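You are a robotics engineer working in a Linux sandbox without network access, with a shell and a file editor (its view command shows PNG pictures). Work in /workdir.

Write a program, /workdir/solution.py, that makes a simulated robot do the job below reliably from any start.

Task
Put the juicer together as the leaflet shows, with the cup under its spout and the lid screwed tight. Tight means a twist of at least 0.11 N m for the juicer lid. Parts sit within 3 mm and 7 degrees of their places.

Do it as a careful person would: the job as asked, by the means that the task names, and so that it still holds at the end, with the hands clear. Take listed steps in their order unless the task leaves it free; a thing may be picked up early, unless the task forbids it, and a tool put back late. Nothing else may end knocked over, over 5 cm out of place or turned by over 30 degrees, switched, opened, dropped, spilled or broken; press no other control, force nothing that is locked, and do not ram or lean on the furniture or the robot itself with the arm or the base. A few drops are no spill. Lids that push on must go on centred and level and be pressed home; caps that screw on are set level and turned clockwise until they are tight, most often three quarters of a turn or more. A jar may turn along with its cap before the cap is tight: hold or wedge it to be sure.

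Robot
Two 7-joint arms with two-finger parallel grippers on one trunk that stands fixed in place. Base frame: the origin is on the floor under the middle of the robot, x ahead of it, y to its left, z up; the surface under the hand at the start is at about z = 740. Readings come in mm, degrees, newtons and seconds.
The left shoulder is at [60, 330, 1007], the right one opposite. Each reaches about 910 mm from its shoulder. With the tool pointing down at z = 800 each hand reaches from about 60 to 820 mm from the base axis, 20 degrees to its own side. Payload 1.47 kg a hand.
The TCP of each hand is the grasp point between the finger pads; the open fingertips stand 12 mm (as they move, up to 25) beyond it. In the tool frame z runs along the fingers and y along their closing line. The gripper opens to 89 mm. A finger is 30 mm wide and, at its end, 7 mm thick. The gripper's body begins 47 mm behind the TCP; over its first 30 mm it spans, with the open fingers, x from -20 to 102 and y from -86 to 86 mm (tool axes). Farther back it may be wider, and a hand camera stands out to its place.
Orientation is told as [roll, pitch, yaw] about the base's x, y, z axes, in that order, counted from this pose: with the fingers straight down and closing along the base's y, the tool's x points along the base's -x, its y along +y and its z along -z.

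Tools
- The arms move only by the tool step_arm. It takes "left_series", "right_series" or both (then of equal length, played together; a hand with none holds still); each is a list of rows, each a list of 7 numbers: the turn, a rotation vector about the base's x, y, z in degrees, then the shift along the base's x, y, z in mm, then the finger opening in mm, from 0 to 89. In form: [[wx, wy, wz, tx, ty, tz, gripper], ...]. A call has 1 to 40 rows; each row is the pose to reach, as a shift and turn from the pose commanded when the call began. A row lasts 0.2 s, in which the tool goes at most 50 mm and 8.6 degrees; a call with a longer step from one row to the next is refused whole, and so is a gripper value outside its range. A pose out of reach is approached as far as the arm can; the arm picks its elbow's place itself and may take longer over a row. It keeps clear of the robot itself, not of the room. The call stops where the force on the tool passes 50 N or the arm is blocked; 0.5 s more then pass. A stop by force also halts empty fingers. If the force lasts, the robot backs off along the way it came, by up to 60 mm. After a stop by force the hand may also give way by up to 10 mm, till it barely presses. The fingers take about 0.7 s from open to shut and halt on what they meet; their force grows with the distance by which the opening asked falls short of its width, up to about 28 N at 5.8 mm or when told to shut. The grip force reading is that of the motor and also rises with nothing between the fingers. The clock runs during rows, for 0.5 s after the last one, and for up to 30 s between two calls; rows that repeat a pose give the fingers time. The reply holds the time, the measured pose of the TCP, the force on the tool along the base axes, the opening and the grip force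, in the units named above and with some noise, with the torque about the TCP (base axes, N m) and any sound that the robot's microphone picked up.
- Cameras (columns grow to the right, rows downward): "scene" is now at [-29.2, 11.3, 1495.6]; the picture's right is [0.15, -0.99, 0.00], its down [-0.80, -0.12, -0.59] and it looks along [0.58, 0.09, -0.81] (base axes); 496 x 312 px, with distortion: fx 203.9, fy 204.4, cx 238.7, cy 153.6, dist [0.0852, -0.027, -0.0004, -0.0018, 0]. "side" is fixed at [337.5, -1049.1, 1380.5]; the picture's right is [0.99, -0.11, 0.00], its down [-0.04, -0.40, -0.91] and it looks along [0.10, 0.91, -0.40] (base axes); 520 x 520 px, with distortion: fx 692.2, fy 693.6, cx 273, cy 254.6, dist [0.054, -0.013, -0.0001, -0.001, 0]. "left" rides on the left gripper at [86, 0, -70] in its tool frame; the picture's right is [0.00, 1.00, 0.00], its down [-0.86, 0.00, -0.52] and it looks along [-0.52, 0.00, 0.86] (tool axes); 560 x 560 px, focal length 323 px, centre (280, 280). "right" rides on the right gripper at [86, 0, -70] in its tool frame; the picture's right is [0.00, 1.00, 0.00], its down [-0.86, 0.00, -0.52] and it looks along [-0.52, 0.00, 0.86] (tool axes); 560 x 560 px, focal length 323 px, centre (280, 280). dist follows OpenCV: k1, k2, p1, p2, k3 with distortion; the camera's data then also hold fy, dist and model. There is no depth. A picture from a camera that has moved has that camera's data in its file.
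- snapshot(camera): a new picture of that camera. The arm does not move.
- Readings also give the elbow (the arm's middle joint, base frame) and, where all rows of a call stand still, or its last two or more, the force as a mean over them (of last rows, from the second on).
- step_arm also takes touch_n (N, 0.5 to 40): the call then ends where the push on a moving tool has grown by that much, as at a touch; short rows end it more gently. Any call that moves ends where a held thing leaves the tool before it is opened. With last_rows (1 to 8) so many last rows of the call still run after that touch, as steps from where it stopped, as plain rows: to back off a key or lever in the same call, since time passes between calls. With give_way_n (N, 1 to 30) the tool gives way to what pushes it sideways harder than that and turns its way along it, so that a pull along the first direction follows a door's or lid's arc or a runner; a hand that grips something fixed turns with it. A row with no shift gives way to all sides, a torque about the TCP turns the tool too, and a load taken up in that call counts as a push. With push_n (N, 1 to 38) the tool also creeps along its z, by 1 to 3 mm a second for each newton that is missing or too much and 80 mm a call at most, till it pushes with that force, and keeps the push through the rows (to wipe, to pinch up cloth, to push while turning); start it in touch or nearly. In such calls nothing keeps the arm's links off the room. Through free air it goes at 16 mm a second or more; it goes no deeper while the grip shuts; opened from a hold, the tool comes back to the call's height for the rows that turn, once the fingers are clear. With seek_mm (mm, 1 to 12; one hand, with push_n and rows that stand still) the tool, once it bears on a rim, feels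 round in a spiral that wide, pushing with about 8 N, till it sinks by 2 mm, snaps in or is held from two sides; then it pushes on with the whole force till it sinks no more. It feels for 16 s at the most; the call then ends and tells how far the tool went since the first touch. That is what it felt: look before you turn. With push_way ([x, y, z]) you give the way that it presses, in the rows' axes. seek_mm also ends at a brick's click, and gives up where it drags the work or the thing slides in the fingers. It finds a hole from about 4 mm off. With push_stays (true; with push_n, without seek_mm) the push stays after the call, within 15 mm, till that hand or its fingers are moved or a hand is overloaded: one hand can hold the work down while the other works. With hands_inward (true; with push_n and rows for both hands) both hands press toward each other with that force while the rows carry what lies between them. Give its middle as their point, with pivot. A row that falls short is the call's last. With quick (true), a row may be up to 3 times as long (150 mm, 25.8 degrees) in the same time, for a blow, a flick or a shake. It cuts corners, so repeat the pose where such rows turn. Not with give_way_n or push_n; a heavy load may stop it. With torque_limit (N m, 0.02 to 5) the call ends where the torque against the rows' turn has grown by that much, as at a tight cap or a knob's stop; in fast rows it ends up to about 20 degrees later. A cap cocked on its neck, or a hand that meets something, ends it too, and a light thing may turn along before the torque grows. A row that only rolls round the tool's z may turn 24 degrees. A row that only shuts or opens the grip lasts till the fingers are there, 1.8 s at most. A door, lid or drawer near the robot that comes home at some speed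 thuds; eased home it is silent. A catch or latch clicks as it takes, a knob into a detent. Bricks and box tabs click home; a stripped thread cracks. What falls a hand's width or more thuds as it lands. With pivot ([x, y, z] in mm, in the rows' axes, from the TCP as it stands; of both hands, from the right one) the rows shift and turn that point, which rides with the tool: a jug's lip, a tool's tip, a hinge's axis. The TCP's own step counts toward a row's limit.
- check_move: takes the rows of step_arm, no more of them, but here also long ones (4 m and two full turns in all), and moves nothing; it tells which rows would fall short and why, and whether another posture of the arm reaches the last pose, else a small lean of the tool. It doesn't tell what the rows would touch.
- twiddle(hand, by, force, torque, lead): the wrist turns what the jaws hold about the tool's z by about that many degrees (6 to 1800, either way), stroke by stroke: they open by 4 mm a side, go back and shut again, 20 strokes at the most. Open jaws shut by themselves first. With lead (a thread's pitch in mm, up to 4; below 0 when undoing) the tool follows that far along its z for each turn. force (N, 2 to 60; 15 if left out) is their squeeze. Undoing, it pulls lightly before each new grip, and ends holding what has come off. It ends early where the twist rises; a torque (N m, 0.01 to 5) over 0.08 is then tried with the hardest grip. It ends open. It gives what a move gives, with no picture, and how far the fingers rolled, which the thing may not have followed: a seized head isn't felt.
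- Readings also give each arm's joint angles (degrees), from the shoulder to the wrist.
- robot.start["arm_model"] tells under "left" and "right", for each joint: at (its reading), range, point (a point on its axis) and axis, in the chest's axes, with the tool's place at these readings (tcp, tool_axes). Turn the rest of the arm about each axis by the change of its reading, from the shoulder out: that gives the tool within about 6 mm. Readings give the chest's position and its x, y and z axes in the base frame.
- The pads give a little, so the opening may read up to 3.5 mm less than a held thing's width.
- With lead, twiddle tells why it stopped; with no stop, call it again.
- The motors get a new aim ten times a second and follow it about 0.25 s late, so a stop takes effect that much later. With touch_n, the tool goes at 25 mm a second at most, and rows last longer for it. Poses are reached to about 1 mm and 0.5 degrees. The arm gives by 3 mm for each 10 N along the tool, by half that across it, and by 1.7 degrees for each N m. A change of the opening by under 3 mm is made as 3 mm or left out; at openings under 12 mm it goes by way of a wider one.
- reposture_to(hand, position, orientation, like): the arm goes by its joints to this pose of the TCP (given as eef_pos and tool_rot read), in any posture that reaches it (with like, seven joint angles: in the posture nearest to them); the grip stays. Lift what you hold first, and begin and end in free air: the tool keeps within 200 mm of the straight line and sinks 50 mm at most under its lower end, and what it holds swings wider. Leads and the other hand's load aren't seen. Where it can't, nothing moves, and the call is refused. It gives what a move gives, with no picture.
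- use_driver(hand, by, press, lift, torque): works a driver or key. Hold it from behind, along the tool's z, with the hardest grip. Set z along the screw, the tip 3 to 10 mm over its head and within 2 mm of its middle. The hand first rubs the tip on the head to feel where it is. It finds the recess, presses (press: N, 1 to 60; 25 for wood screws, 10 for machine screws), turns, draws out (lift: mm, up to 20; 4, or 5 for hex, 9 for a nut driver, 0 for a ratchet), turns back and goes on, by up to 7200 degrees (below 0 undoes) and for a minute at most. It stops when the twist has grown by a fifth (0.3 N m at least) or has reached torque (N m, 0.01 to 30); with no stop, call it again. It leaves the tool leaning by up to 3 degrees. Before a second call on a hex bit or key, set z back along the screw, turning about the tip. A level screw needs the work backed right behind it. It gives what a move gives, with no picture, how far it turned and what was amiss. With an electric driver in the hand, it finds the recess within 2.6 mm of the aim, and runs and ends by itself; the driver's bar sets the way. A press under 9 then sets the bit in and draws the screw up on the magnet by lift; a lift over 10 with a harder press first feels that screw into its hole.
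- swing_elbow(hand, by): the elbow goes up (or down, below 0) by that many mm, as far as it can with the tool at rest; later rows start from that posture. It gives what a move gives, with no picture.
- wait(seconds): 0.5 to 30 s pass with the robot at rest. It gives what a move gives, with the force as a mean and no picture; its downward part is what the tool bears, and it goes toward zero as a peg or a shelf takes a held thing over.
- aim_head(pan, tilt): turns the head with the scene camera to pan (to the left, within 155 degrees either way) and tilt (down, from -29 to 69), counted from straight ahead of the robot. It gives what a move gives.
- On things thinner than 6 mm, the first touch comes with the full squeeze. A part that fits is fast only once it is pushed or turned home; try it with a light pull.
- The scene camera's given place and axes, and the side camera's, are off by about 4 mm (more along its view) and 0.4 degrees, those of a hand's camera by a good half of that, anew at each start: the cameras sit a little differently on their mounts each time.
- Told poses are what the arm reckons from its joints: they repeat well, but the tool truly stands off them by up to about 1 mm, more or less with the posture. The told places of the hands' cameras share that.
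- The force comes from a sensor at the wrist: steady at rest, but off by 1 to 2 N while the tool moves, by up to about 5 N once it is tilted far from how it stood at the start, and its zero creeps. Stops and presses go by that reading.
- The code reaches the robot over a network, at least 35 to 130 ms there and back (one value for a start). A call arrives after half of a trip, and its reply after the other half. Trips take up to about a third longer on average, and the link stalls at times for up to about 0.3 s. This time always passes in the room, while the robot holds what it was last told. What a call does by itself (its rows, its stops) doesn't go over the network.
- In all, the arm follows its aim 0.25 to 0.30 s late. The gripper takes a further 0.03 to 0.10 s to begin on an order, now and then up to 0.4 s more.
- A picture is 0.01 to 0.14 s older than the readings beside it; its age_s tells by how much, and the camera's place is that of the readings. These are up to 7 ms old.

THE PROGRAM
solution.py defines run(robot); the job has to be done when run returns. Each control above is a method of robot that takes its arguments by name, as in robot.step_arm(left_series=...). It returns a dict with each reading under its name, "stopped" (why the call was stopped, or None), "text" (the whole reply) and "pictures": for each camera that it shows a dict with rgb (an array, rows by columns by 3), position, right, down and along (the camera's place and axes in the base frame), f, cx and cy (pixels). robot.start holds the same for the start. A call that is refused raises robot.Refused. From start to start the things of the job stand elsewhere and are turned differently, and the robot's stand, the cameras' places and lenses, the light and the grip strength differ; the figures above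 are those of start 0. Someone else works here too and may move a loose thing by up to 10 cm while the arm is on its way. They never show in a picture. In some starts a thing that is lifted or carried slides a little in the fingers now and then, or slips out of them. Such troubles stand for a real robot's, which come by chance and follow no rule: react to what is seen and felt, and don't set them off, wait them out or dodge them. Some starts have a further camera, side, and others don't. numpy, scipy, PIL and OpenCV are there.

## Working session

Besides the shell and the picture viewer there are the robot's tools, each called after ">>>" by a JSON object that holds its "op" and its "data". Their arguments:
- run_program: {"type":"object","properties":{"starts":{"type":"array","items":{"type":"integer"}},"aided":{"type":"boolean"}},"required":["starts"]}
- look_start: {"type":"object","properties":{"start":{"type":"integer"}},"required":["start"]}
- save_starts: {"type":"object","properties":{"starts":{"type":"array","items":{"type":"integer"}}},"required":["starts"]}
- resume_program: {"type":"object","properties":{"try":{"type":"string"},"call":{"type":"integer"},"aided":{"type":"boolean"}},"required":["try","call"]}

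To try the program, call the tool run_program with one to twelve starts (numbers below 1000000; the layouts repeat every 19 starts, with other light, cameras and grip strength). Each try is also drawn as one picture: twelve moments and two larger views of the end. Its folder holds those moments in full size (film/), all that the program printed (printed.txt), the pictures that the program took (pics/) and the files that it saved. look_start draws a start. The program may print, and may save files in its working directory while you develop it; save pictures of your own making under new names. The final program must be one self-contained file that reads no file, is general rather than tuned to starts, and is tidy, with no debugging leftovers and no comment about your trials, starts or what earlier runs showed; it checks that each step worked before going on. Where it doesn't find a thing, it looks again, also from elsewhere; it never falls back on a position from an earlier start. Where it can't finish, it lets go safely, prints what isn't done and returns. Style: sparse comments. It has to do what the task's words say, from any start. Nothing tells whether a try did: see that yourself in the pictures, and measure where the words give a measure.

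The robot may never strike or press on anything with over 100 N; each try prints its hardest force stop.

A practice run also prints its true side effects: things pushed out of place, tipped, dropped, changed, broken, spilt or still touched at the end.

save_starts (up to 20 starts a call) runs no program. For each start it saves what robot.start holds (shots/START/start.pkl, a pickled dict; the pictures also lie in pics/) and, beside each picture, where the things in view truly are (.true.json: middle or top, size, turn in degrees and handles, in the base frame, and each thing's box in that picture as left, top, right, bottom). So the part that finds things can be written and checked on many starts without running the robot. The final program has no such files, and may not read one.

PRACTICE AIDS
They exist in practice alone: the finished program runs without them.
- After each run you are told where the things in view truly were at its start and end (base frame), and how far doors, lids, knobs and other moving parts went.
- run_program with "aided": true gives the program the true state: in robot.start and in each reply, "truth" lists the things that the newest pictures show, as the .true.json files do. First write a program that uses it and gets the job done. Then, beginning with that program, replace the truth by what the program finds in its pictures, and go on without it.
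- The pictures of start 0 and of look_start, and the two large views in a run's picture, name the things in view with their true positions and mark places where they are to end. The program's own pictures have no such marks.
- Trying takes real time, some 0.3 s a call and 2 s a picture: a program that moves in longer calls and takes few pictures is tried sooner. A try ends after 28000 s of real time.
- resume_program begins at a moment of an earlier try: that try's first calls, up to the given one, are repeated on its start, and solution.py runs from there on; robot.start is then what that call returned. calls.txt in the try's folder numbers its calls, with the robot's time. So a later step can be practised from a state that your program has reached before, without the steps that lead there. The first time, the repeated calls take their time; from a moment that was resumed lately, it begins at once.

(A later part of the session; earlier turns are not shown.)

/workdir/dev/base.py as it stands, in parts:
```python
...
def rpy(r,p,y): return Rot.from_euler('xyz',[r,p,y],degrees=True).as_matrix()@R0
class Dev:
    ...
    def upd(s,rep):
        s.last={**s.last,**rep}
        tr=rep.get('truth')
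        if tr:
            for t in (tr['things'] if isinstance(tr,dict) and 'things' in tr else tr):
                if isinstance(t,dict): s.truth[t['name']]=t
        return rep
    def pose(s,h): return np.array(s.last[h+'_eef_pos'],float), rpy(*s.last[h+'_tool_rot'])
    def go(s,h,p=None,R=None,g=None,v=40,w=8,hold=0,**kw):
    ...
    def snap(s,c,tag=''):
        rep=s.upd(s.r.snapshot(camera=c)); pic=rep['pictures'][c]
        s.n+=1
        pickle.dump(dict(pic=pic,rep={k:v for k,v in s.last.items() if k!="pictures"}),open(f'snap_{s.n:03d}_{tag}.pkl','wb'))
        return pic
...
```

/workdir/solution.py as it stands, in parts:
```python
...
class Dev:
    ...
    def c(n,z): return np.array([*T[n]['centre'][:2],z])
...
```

View /tmp/a.png

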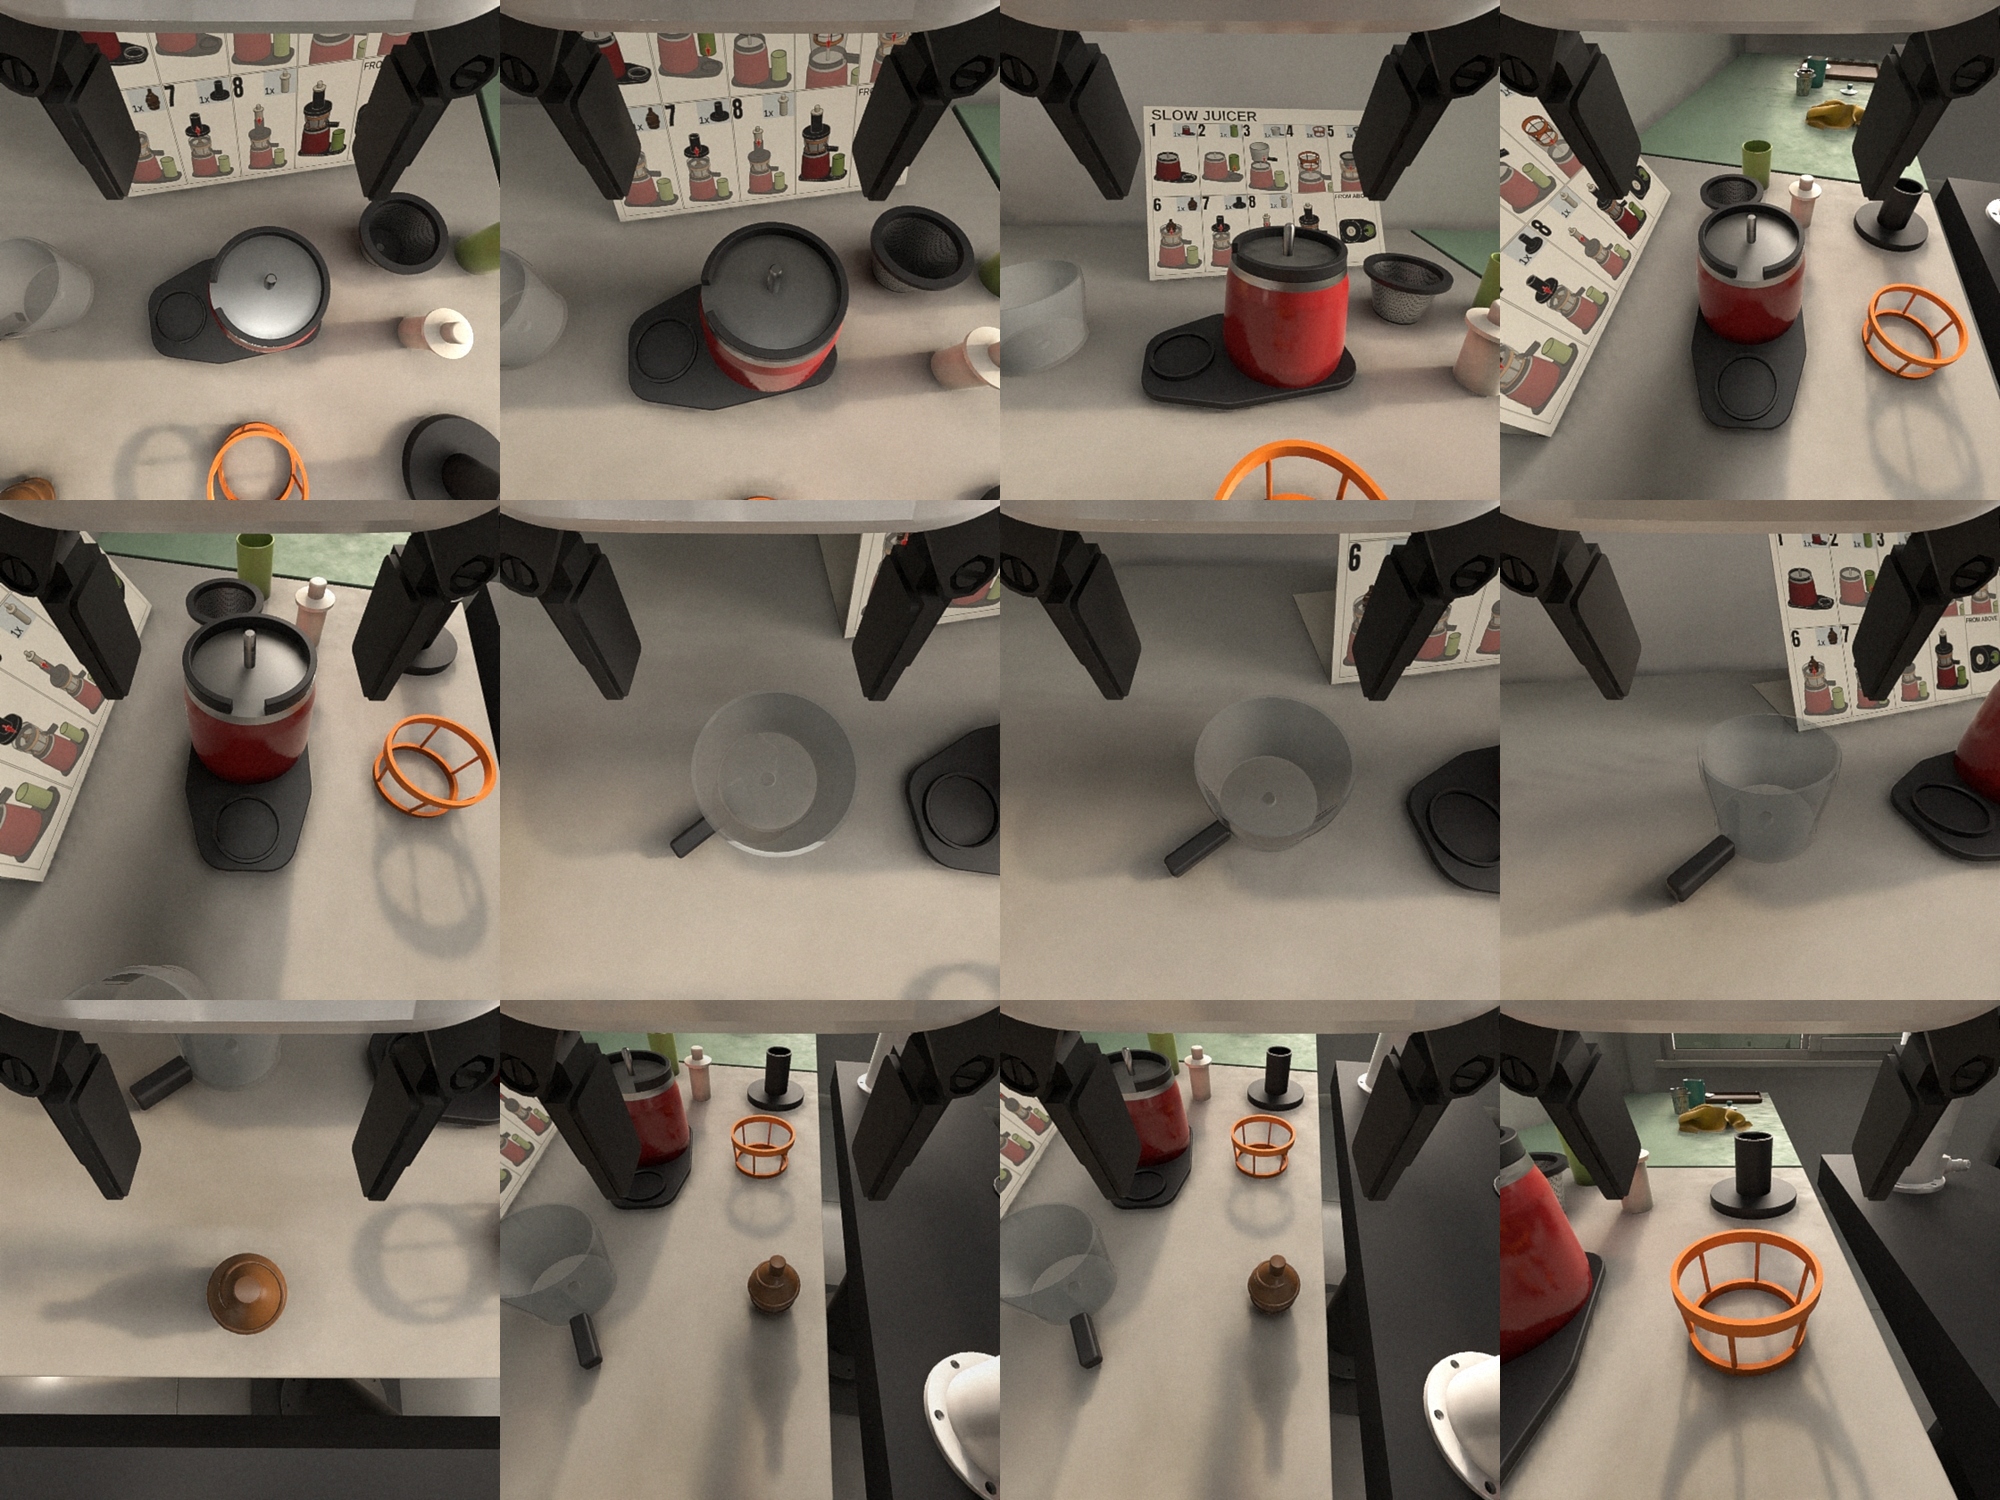

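View /tmp/b.png

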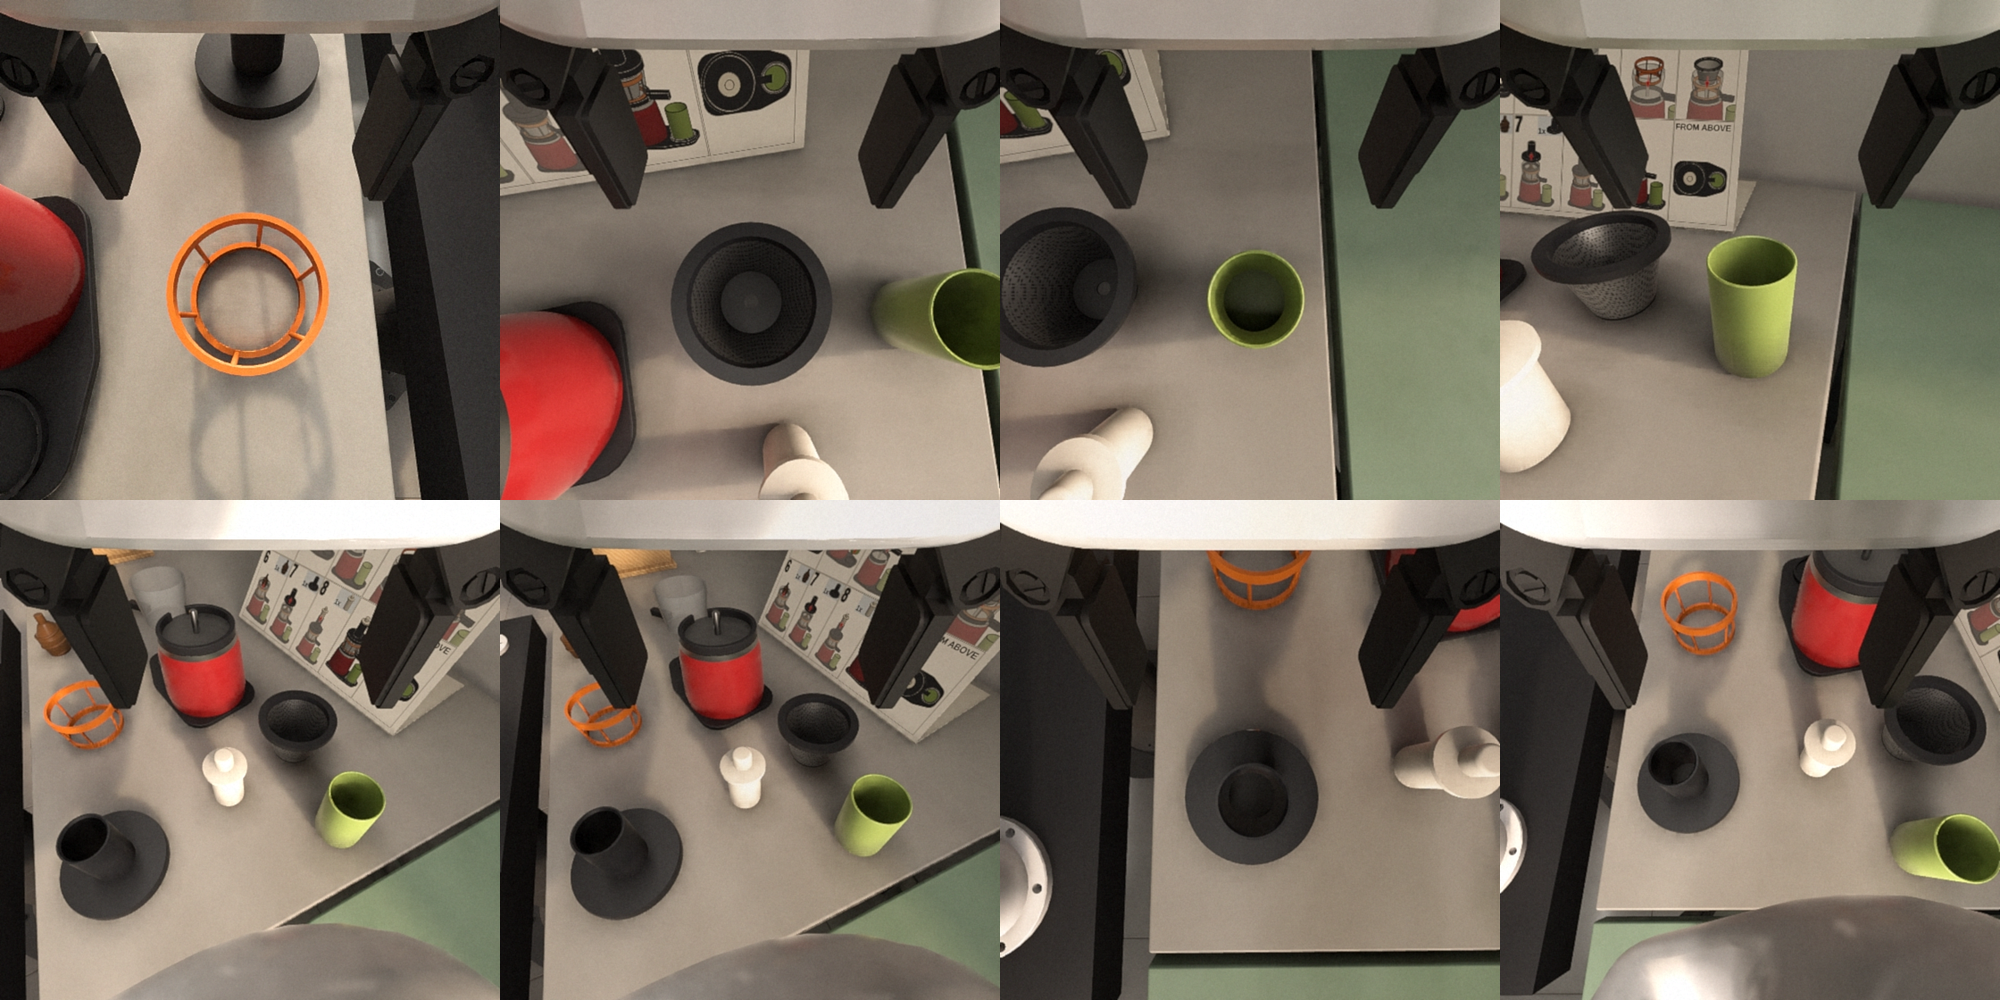

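```bash
cd /workdir; cat > dev/meas.py <<'EOF'
import numpy as np, cv2, pickle, glob
def load(run,n): return pickle.load(open(glob.glob(f'/workdir/runs/{run}/snap_{n:03d}_*.pkl')[0],'rb'))
def proj(p,P):
    d=P-p['position']; z=d@p['along']
    return np.stack([p['cx']+p['f']*(d@p['right'])/z,p['cy']+p['f']*(d@p['down'])/z],-1)
def vplane(p,c,z0,z1,w,k=6):
    """picture mapped on the vertical plane through the axis"""
    d=np.array([c[0],c[1],0])-p['position']*[1,1,0]; d/=np.linalg.norm(d); u=np.array([d[1],-d[0],0])
    a=np.arange(-w,w,1/k); z=np.arange(z1,z0,-1/k)
    P=np.array([c[0],c[1],0])+a[None,:,None]*u+z[:,None,None]*np.array([0,0,1.])
    uv=proj(p,P).astype(np.float32)
    return cv2.remap(p['rgb'],uv[...,0],uv[...,1],cv2.INTER_CUBIC)
def hplane(p,c,z,w,k=6):
    a=np.arange(w,-w,-1/k)
    X,Y=np.meshgrid(a+c[0],a+c[1],indexing='ij')
    uv=proj(p,np.stack([X,Y,X*0+z],-1)).astype(np.float32)
    return cv2.remap(p['rgb'],uv[...,0],uv[...,1],cv2.INTER_CUBIC)
def gam(im,g=0.6): return (255*(im/255.)**g).astype(np.uint8)
def crop(p,c,circles,w=70,z=790,size=640,g=0.7,pts=()):
    q=proj(p,np.array([c[0],c[1],z])); d=(np.array([c[0],c[1],z])-p['position'])@p['along']; h=w*p['f']/d; k=size/2/h
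    M=np.array([[k,0,size/2-k*q[0]],[0,k,size/2-k*q[1]]])
    im=gam(cv2.warpAffine(p['rgb'],M,(size,size),flags=cv2.INTER_CUBIC),g).copy()
    t=np.linspace(0,2*np.pi,48,endpoint=False)
    for ci in circles:
        r,zz=ci[:2]; cc=ci[2] if len(ci)>2 else c
        uv=proj(p,np.stack([cc[0]+r*np.cos(t),cc[1]+r*np.sin(t),t*0+zz],-1))@M[:,:2].T+M[:,2]
        for a in uv: cv2.circle(im,(int(a[0]*16),int(a[1]*16)),20,(0,255,255),-1,cv2.LINE_AA,4)
    for P in pts:
        a=proj(p,np.array(P))@M[:,:2].T+M[:,2]; cv2.circle(im,(int(a[0]*16),int(a[1]*16)),30,(255,0,255),-1,cv2.LINE_AA,4)
    return im[::-1,::-1]
def save(ims,cols,f='/tmp/a.png'):
    H=max(i.shape[0] for i in ims); W=max(i.shape[1] for i in ims); rows=(len(ims)+cols-1)//cols
    o=np.zeros((H*rows,W*cols,3),np.uint8)
    for i,m in enumerate(ims): o[(i//cols)*H:(i//cols)*H+m.shape[0],(i%cols)*W:(i%cols)*W+m.shape[1]]=m
    cv2.imwrite(f,o[...,::-1])
EOF
cat > /tmp/m1.py <<'EOF'
import sys; sys.path.insert(0,'/workdir/dev')
from meas import *
R='004_start15'
u=np.array([np.cos(np.radians(102)),np.sin(np.radians(102))])
m=np.array([491,9])-41*u; s=m+110*u
C=[(50,877),(43,877),(52,864),(5,892)]
ims=[crop(load(R,n)['pic'],m,C+[(30,754,s),(34,754,s)],w=75,z=860,g=0.5) for n in(1,3,5)]
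u=np.array([np.cos(np.radians(128)),np.sin(np.radians(128))])
b=np.array([489,265])-24*u
ims+=[crop(load(R,n)['pic'],b,[(56,824),(40,740)],w=90,z=780,g=1) for n in(6,7,8)]
save(ims,3)
EOF
python3 /tmp/m1.py
```

```text
(no output)
```

View /tmp/a.png

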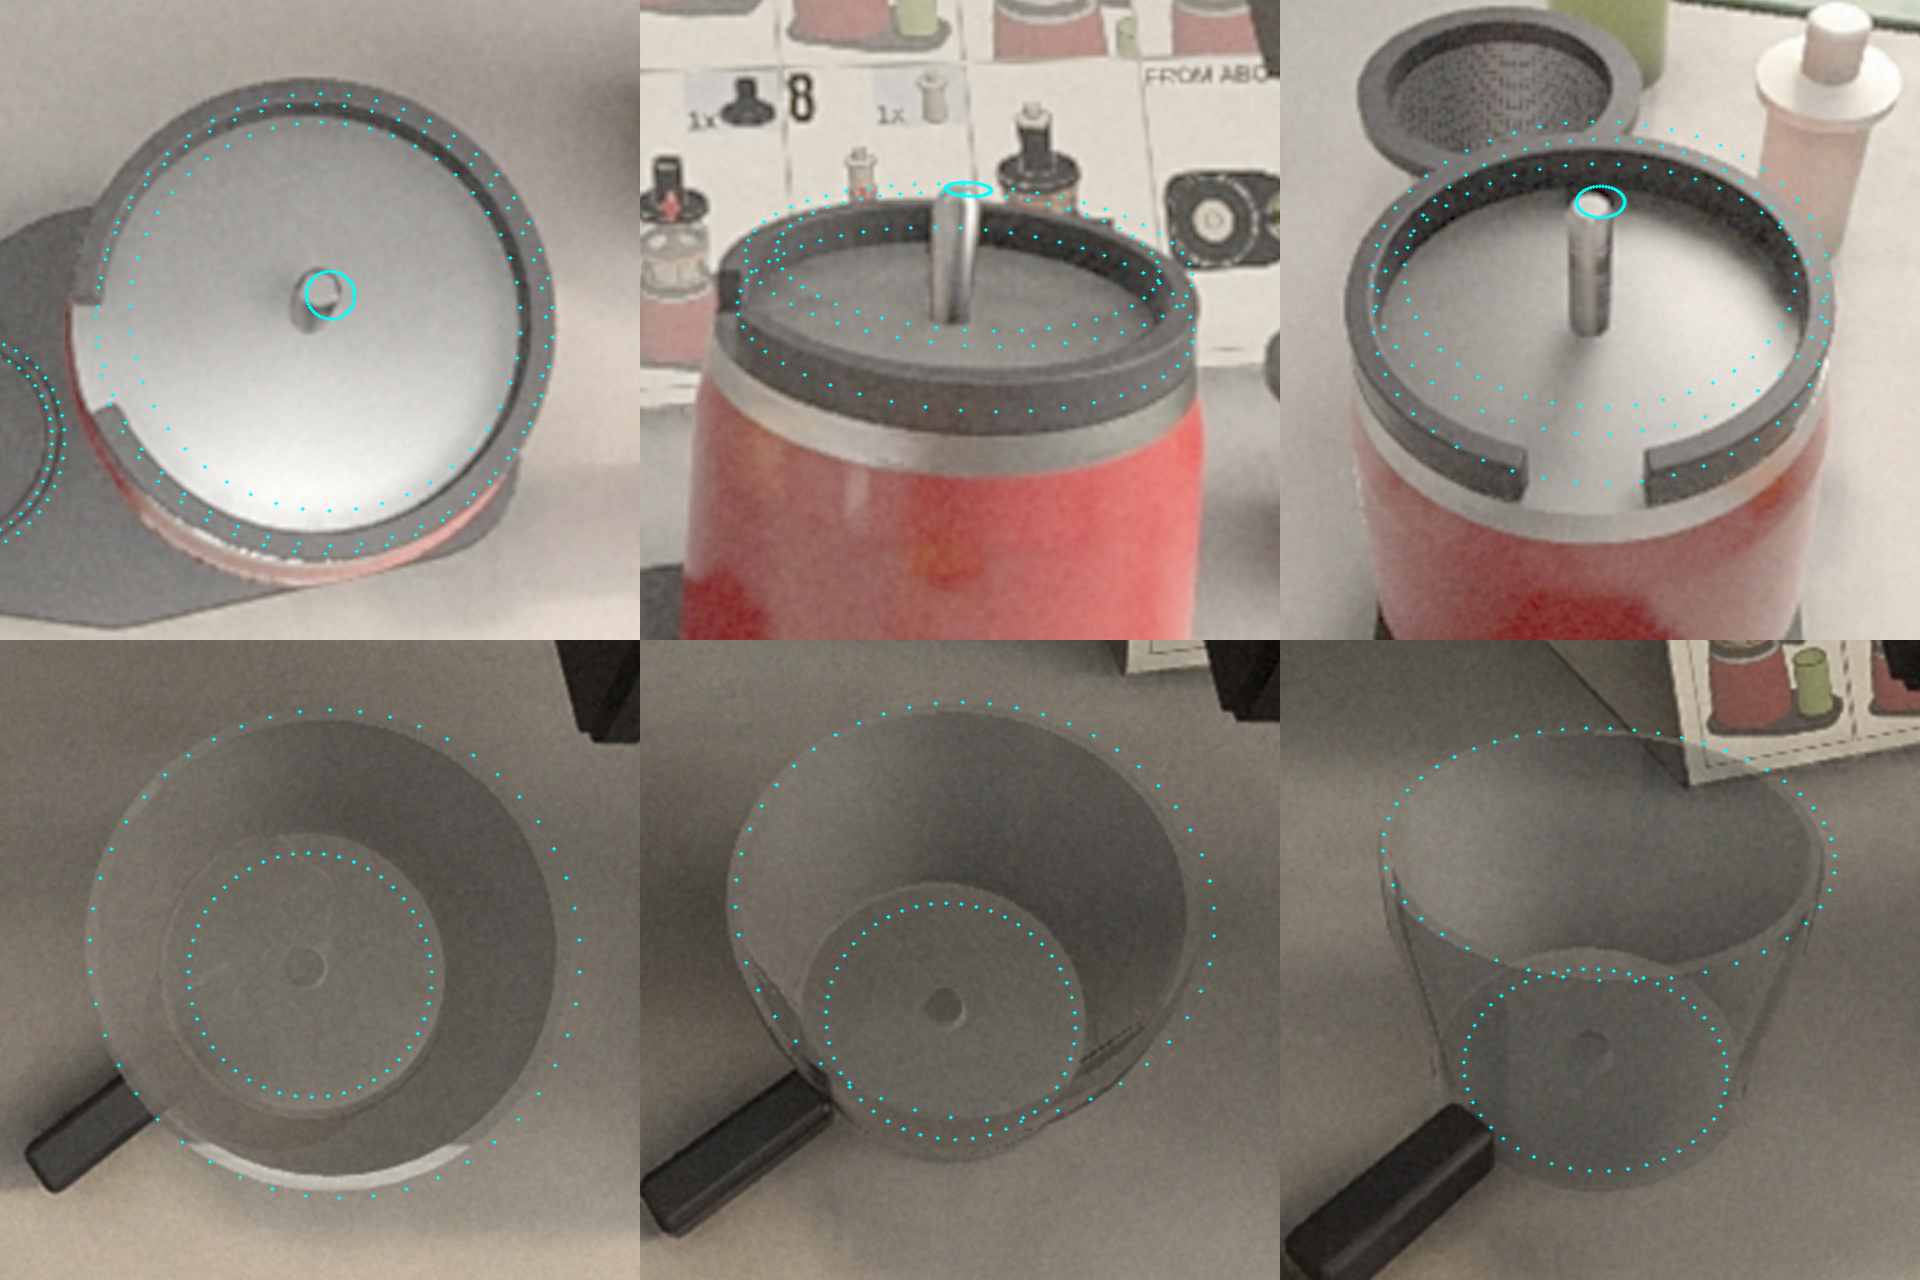

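```bash
cd /workdir; cat > dev/fitc.py <<'EOF'
from meas import *
from scipy.optimize import least_squares
from scipy.spatial.transform import Rotation as Rot
def corr(p,k):
    A=np.stack([p['right'],p['down'],p['along']],1)
    A=A@Rot.from_rotvec(np.radians(k[3:6])).as_matrix()
    return {**p,'position':p['position']+A@k[:3],'right':A[:,0],'down':A[:,1],'along':A[:,2]}
def grad(p):
    if 'g' not in p:
        im=cv2.GaussianBlur(np.sqrt(p['rgb'].astype(np.float32)+4),(0,0),0.8)
        p['g']=(cv2.Sobel(im,cv2.CV_32F,1,0)/8,cv2.Sobel(im,cv2.CV_32F,0,1)/8)
    return p['g']
def circ(c,r,z,t): return np.stack([c[0]+r*np.cos(t),c[1]+r*np.sin(t),t*0+z],-1)
def edges(p,q,c,r,z,t,w):
    gx,gy=grad(p)
    a=proj(q,circ(c,r,z,t)); d=proj(q,circ(c,r,z,t+0.01))-a; n=np.stack([d[:,1],-d[:,0]],1); n/=np.linalg.norm(n,axis=1)[:,None]
    s=np.arange(-w,w+.01,.25); uv=(a[:,None]+s[None,:,None]*n[:,None]).astype(np.float32)
    g=cv2.remap(gx,uv[...,0],uv[...,1],cv2.INTER_CUBIC)*n[:,None,:1]+cv2.remap(gy,uv[...,0],uv[...,1],cv2.INTER_CUBIC)*n[:,None,1:]
    g=np.linalg.norm(g,axis=2); i=g.argmax(1); ok=(i>0)&(i<len(s)-1)
    return t[ok],(a+s[i][:,None]*n)[ok],n[ok],g.max(1)[ok]
def arc(p,c,side):
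    d=p['position'][:2]-c; a=np.arctan2(d[1],d[0])
    if side=='all': return np.linspace(0,2*np.pi,120,endpoint=False)
    return a+(np.pi if side=='far' else 0)+np.linspace(-1.3,1.3,60)
def fit(items,cent,circs,fixz=(),ws=(8,6,4,3,2,2),k0=None):
    """items: (pic,cam,obj); circs: obj -> list of [r,z,side]"""
    cams=sorted({i[1] for i in items}); objs=list(cent)
    x={**{c:np.zeros(6) if k0 is None else np.array(k0[c]) for c in cams},**{o:np.array(cent[o],float) for o in objs},**{(o,j):np.array(ci[:2],float) for o in objs for j,ci in enumerate(circs[o])}}
    keys=list(x); sl={}; n=0
    for k in keys: sl[k]=slice(n,n+len(x[k])); n+=len(x[k])
    v=np.concatenate([x[k] for k in keys]); v0=v.copy(); sig=np.ones(n)*3
    for c in cams: sig[sl[c]]=[2,2,2,.25,.25,.25]
    for k in fixz: sig[sl[k]][1]=0.05
    for o in objs: sig[sl[o]]=0.5
    for w in ws:
        E=[]
        for p,c,o in items:
            for j,ci in enumerate(circs[o]):
                E.append((p,c,o,j,*edges(p,corr(p,v[sl[c]]),v[sl[o]],*v[sl[o,j]],arc(p,v[sl[o]],ci[2]),w)))
        def f(v):
            return np.concatenate([((proj(corr(p,v[sl[c]]),circ(v[sl[o]],*v[sl[o,j]],t))-e)*nn).sum(1)*0.5 for p,c,o,j,t,e,nn,g in E]+[(v-v0)/sig])
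        r=least_squares(f,v,loss='cauchy',f_scale=max(.25,w/8)); v=r.x
    print('median res',np.median(abs(r.fun))*2)
    for k in keys: print(k,v[sl[k]].round(2))
    return {k:v[sl[k]] for k in keys}
EOF
cat > /tmp/m2.py <<'EOF'
import sys; sys.path.insert(0,'/workdir/dev')
from fitc import *
R='004_start15'
P={n:load(R,n)['pic'] for n in range(1,21)}
u=np.array([np.cos(np.radians(102)),np.sin(np.radians(102))])
m=np.array([491,9])-41*u; s=m+110*u
u=np.array([np.cos(np.radians(128)),np.sin(np.radians(128))])
b=np.array([489,265])-24*u
items=[(P[n],'L','motor') for n in(1,2,3,4,5)]+[(P[n],'L','cage') for n in(12,13,4,5)]+[(P[n],'L','bowl') for n in(6,7,8)]+[(P[n],'L','seat') for n in(1,2,3,4,5)]
X=fit(items,dict(motor=m,cage=[310,-22],bowl=b,seat=s),dict(motor=[[53,870,'all'],[46.5,870,'all'],[46.5,860,'far']],cage=[[49.5,796,'all'],[45,796,'all']],bowl=[[56,824,'all'],[52,824,'all'],[43,743,'far']],seat=[[34,755,'all'],[30,755,'all']]),fixz=[('cage',0),('cage',1),('bowl',0),('bowl',1)],k0={'L':[-2,0,0,0,0,0]},ws=(3,3,3,2,2,2))
pickle.dump(X,open('/tmp/XL.pkl','wb'))
def cs(o): return [tuple(X[k]) for k in X if isinstance(k,tuple) and k[0]==o]
ims=[crop(corr(P[n],X['L']),X[o],cs(o),w=w,z=z,g=0.6) for n,o,w,z in[(3,'motor',70,860),(5,'motor',70,860),(5,'seat',50,750),(12,'cage',70,770),(13,'cage',70,770),(7,'bowl',80,790)]]
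save(ims,3)
EOF
python3 /tmp/m2.py
```

```text
median res 0.26531460682669306
L [-1.03 -1.04 -1.74 -0.18  0.02 -0.3 ]
motor [500.86 -30.28]
cage [311.64 -20.07]
bowl [504.4  246.74]
seat [477.76  76.92]
('motor', 0) [ 55.19 871.15]
('motor', 1) [ 49.37 871.11]
('motor', 2) [ 49.19 860.22]
('cage', 0) [ 49.17 796.01]
('cage', 1) [ 45.05 796.48]
('bowl', 0) [ 56.21 823.15]
('bowl', 1) [ 53.03 823.24]
('bowl', 2) [ 45.45 743.95]
('seat', 0) [ 32.02 749.58]
('seat', 1) [ 31.15 753.79]
```

View /tmp/a.png

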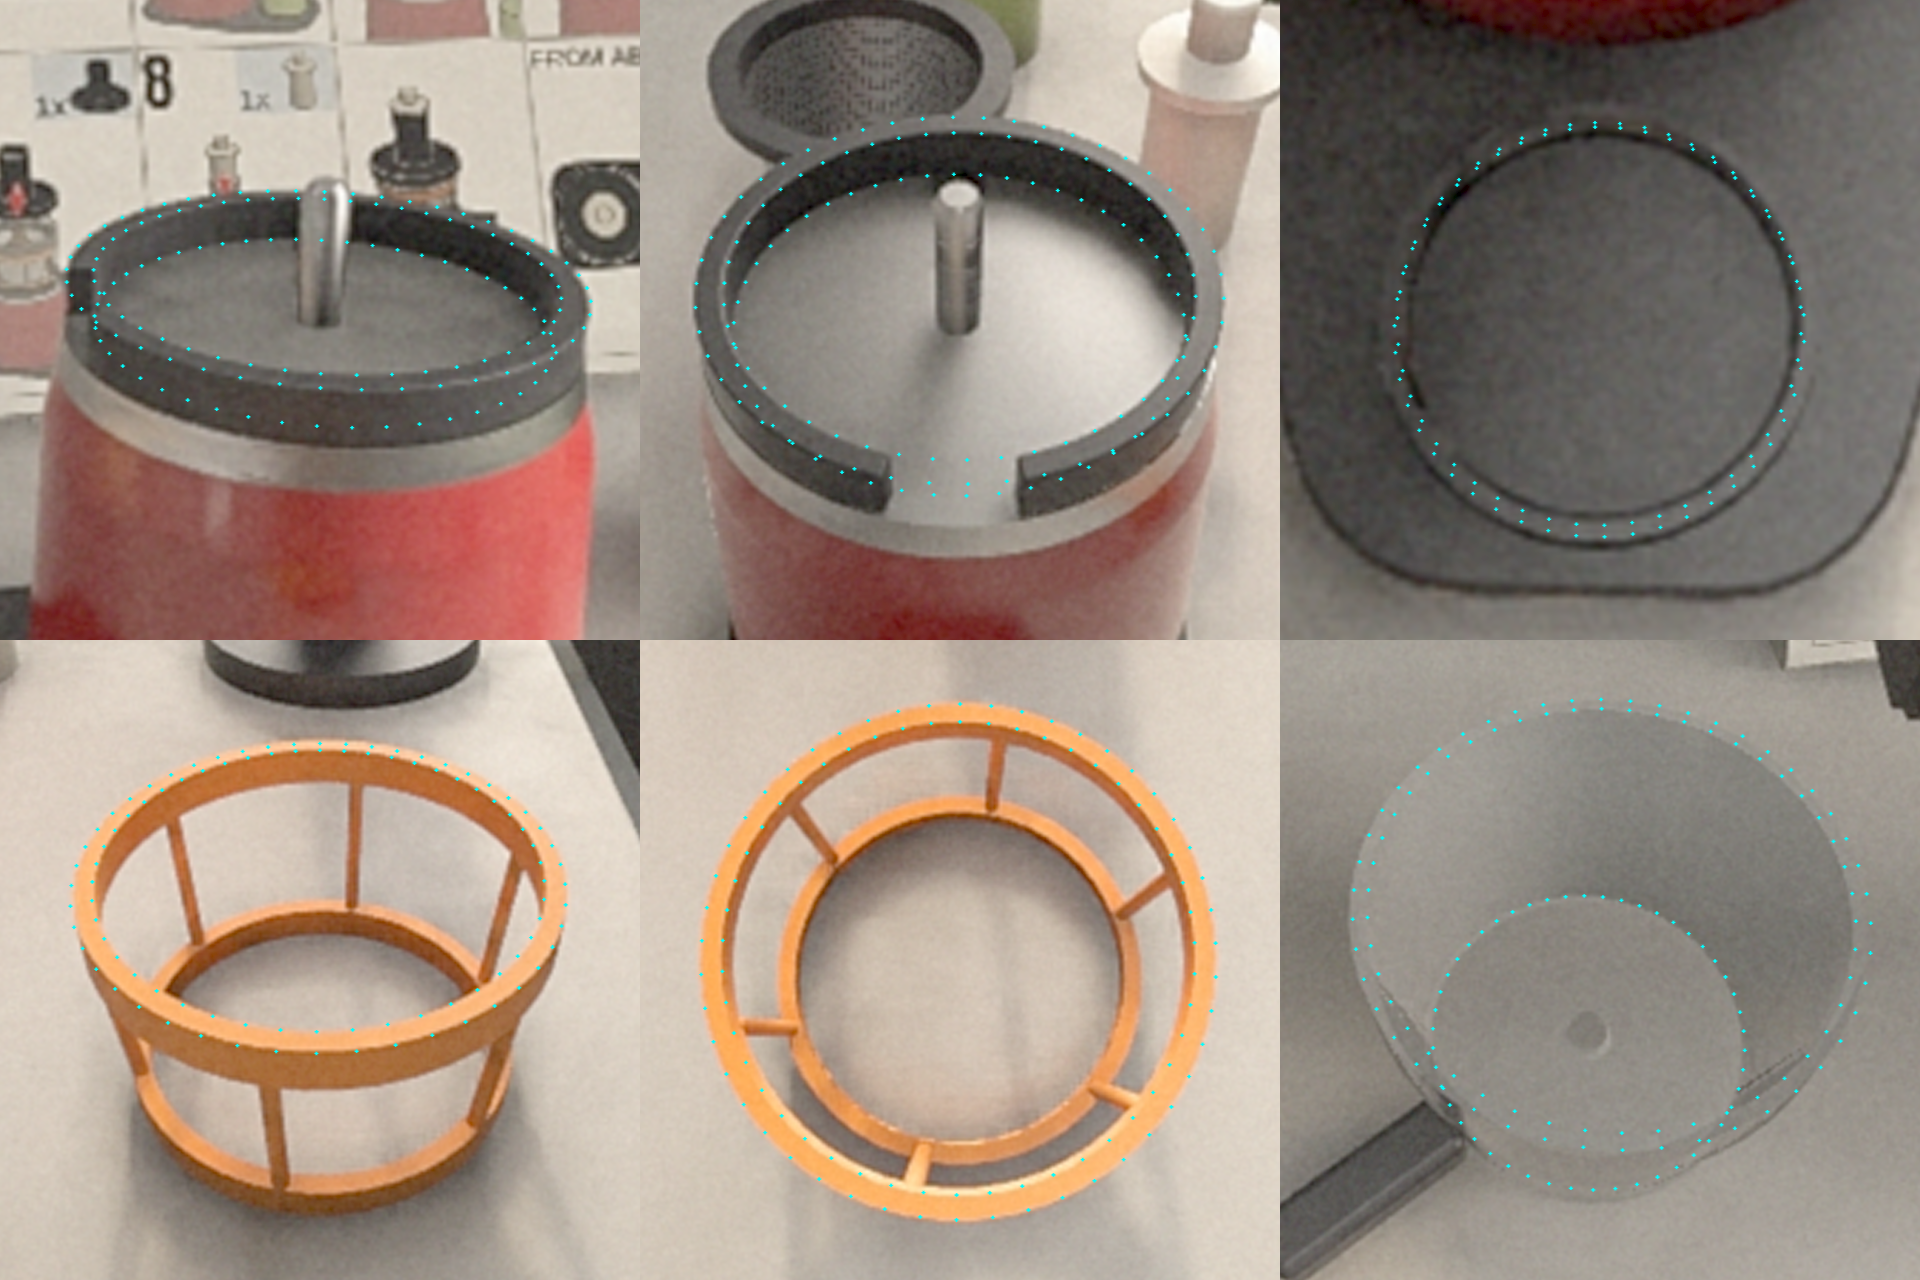

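```bash
cd /workdir; cat >> dev/base.py <<'EOF'
    def say(s,h,tag=''):
        L=s.last; print(tag,'t',L['time_s'],L[h+'_eef_pos'],L[h+'_tool_rot'],'F',L[h+'_force'],'T',L[h+'_torque'],'gap',L[h+'_finger_gap'],'gf',L[h+'_gripper_force'],L['stopped'],[l for l in L['text'].split('\n') if not l.startswith(('left','right','chest','head','time'))])
    def fine(s,h,p,R=None,n=2,**kw):
        s.go(h,p,R,**kw)
        for i in range(n):
            if np.linalg.norm(s.pose(h)[0]-p)<0.35: break
            s.go(h,p,R)
    def tr(s,*names):
        s.snap('scene','s')
        for n in names: print('   truth',{k:v for k,v in s.truth[n].items() if k not in('box','size')})
EOF
cat dev/base.py > solution.py; cat >> solution.py <<'EOF'
def run(robot):
    D=Dev(robot)
    T=dict(D.truth)
    def c(n,z): return np.array([*T[n]['centre'][:2],z])
    D.go('right',[380,-400,1100])
    h='left'; R=rpy(0,0,0)
    D.go(h,c('wiper cage',1000),R,g=60)
    for i in range(5):
        D.go(h,c('wiper cage',860),R); D.say(h,'conv')
    for i in range(2):
        D.upd(robot.step_arm(left_series=[[0,0,0,0,0,0,60]]*2)); D.say(h,'still')
    for i in range(4):
        D.upd(robot.step_arm(left_series=[[0,0,0,0.3,0,0,60]])); D.say(h,'+.3x')
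    D.snap(h,'cage')
    D.fine(h,c('wiper cage',793),R); D.say(h,'down')
    for g in (66,70,74,78,82,89):
        D.go(h,g=g,hold=2); D.say(h,'open%d'%g)
    D.snap(h,'cagein'); D.snap('side','cagein')
    D.go(h,c('wiper cage',880),R,v=20,hold=3); D.say(h,'up')
    D.snap(h,'cageup'); D.snap('side','cageup'); D.tr('wiper cage')
    D.go(h,c('wiper cage',800),R,v=20);
    D.go(h,c('wiper cage',785),R,v=2,touch_n=3); D.say(h,'set')
    D.go(h,g=55,hold=1)
    D.go(h,c('wiper cage',1000),R);D.tr('wiper cage')
    D.go(h,[380,300,1080],R)
    h='right'
    D.go(h,c('juicer sieve',1000),R,g=50)
    D.fine(h,c('juicer sieve',860),R)
    D.snap(h,'sieve')
    D.fine(h,c('juicer sieve',808),R); D.say(h,'down')
    for g in (58,62,66,70,74,89):
        D.go(h,g=g,hold=2); D.say(h,'open%d'%g)
    D.snap(h,'sievein'); D.snap('side','sievein')
    D.go(h,c('juicer sieve',880),R,v=20,hold=3); D.say(h,'up')
    D.snap(h,'sieveup'); D.snap('side','sieveup'); D.tr('juicer sieve')
    D.go(h,c('juicer sieve',815),R,v=20);
    D.go(h,c('juicer sieve',800),R,v=2,touch_n=3); D.say(h,'set')
    D.go(h,g=45,hold=1)
    D.go(h,c('juicer sieve',1000),R);D.tr('juicer sieve')
EOF
```

```text
(no output)
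```

>>> {"op": "run_program", "data": {"starts": [15], "aided": true}}

```text
start 15: the program ran to its end; ended at 58 s after 57 calls; force stops 0; side effects: none; picture: runs/005_start15/film.png
truly, at the start (base frame, mm): juicer motor middle [491.0, 9.0, 816.0], turned 102.0 degrees; juice cup middle [563.0, -327.0, 782.0], turned 93.0 degrees; juicer bowl middle [489.0, 265.0, 782.0], turned 128.0 degrees; wiper cage middle [310.0, -22.0, 768.0], turned -161.0 degrees; juicer sieve middle [574.0, -196.0, 774.0], turned -82.0 degrees; juicer auger middle [273.0, 228.0, 778.0], turned -175.0 degrees; food pusher middle [458.0, -225.0, 786.0], turned -138.0 degrees; juicer lid middle [303.0, -251.0, 783.0], turned -4.0 degrees; juicer leaflet middle [779.0, -23.0, 873.0], turned -80.0 degrees
truly, at the end (base frame, mm): juicer motor middle [491.0, 9.0, 816.0], turned 102.0 degrees; juice cup middle [563.0, -327.0, 782.0], turned 93.0 degrees; juicer bowl middle [489.0, 265.0, 782.0], turned 128.0 degrees; wiper cage middle [308.0, -22.0, 768.0], turned -161.0 degrees; juicer sieve middle [554.0, -232.0, 774.0], turned -81.0 degrees; juicer auger middle [273.0, 228.0, 778.0], turned -175.0 degrees; food pusher middle [458.0, -225.0, 786.0], turned -138.0 degrees; juicer lid middle [303.0, -251.0, 783.0], turned -4.0 degrees; juicer leaflet middle [779.0, -23.0, 873.0], turned -80.0 degrees; carrying handle middle [295.0, 635.0, 830.0], turned -90.0 degrees; lolly stick middle [405.0, 635.0, 809.0], turned -90.0 degrees; lolly stick middle [345.0, 635.0, 809.0], turned -90.0 degrees; lolly stick middle [465.0, 635.0, 809.0], turned -90.0 degrees; lolly stick middle [525.0, 635.0, 809.0], turned -90.0 degrees
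92.8] [0.1, 0.1, 0.0] F [-0.3, 0.1, 0.6] T [0.0, -0.03, 0.0] gap 90.0 gf 0.1 None []
up t 24.8 [310.7, -21.9, 880.2] [0.0, -0.1, 0.0] F [0.0, 0.1, -0.2] T [-0.01, -0.01, -0.01] gap 90.0 gf 0.0 None []
   truth {'name': 'wiper cage', 'centre': [309.0, -22.0, 855.0], 'yaw': -161.0, 'tilt': 0, 'foot_top_z': [827.0, 883.0]}
set t 28.4 [310.3, -22.1, 793.0] [-0.3, 0.1, -0.1] F [-0.3, -0.3, 0.9] T [0.08, -0.05, -0.01] gap 90.4 gf 0.0 stopped in row 6 (left hand): the force on the tool changed by as much as was asked; the commanded pose now lies on the row's line, as far along as the tool got ["stopped in row 6 (left hand): the force on the tool changed by as much as was asked; the commanded pose now lies on the row's line, as far along as the tool got"]
   truth {'name': 'wiper cage', 'centre': [308.0, -22.0, 768.0], 'yaw': -161.0, 'tilt': 0, 'foot_top_z': [740.0, 796.0]}
down t 41.7 [573.9, -196.1, 808.3] [-0.1, -0.2, 0.0] F [0.3, -0.2, 0.3] T [0.03, 0.02, 0.0] gap 49.7 gf 0.1 None []
open58 t 43.0 [573.9, -196.1, 808.0] [-0.1, -0.2, 0.0] F [0.2, -0.2, -0.8] T [0.03, 0.02, 0.0] gap 57.6 gf 0.1 None []
open62 t 44.4 [573.4, -196.1, 807.5] [-0.1, -0.2, 0.0] F [0.1, -0.2, -0.7] T [0.04, 0.01, 0.0] gap 61.2 gf 0.1 None []
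open66 t 45.8 [573.4, -196.1, 807.2] [-0.1, -0.2, 0.0] F [0.1, -0.1, -0.8] T [0.02, 0.02, 0.0] gap 65.7 gf 0.1 None []
open70 t 47.1 [573.4, -196.1, 807.9] [-0.1, -0.2, 0.0] F [0.1, -0.2, -0.9] T [0.03, 0.0, 0.0] gap 68.8 gf 0.0 None []
open74 t 48.5 [574.0, -196.0, 808.3] [-0.1, -0.2, 0.0] F [0.5, -0.2, 0.3] T [0.04, 0.03, 0.0] gap 74.4 gf 0.1 None []
open89 t 49.9 [574.7, -195.6, 809.4] [0.0, -0.2, 0.1] F [0.3, 0.9, 2.3] T [0.02, 0.07, 0.02] gap 90.7 gf 0.0 None []
up t 52.0 [573.1, -197.2, 878.6] [-0.1, 0.0, -0.1] F [0.2, -0.1, 0.0] T [0.01, 0.04, 0.0] gap 88.8 gf 0.0 None []
   truth {'name': 'juicer sieve', 'centre': [567.0, -197.0, 774.0], 'yaw': -81.0, 'tilt': 0, 'foot_top_z': [740.0, 808.0]}
set t 54.5 [575.3, -195.3, 819.7] [-0.1, 0.0, -0.1] F [0.0, -0.9, 1.3] T [0.05, 0.06, 0.0] gap 88.8 gf 0.7 stopped in row 2 (right hand): the force on the tool changed by as much as was asked; the commanded pose now lies on the row's line, as far along as the tool got ["stopped in row 2 (right hand): the force on the tool changed by as much as was asked; the commanded pose now lies on the row's line, as far along as the tool got"]
   truth {'name': 'juicer sieve', 'centre': [554.0, -232.0, 774.0], 'yaw': -81.0, 'tilt': 0, 'foot_top_z': [740.0, 808.0]}
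```

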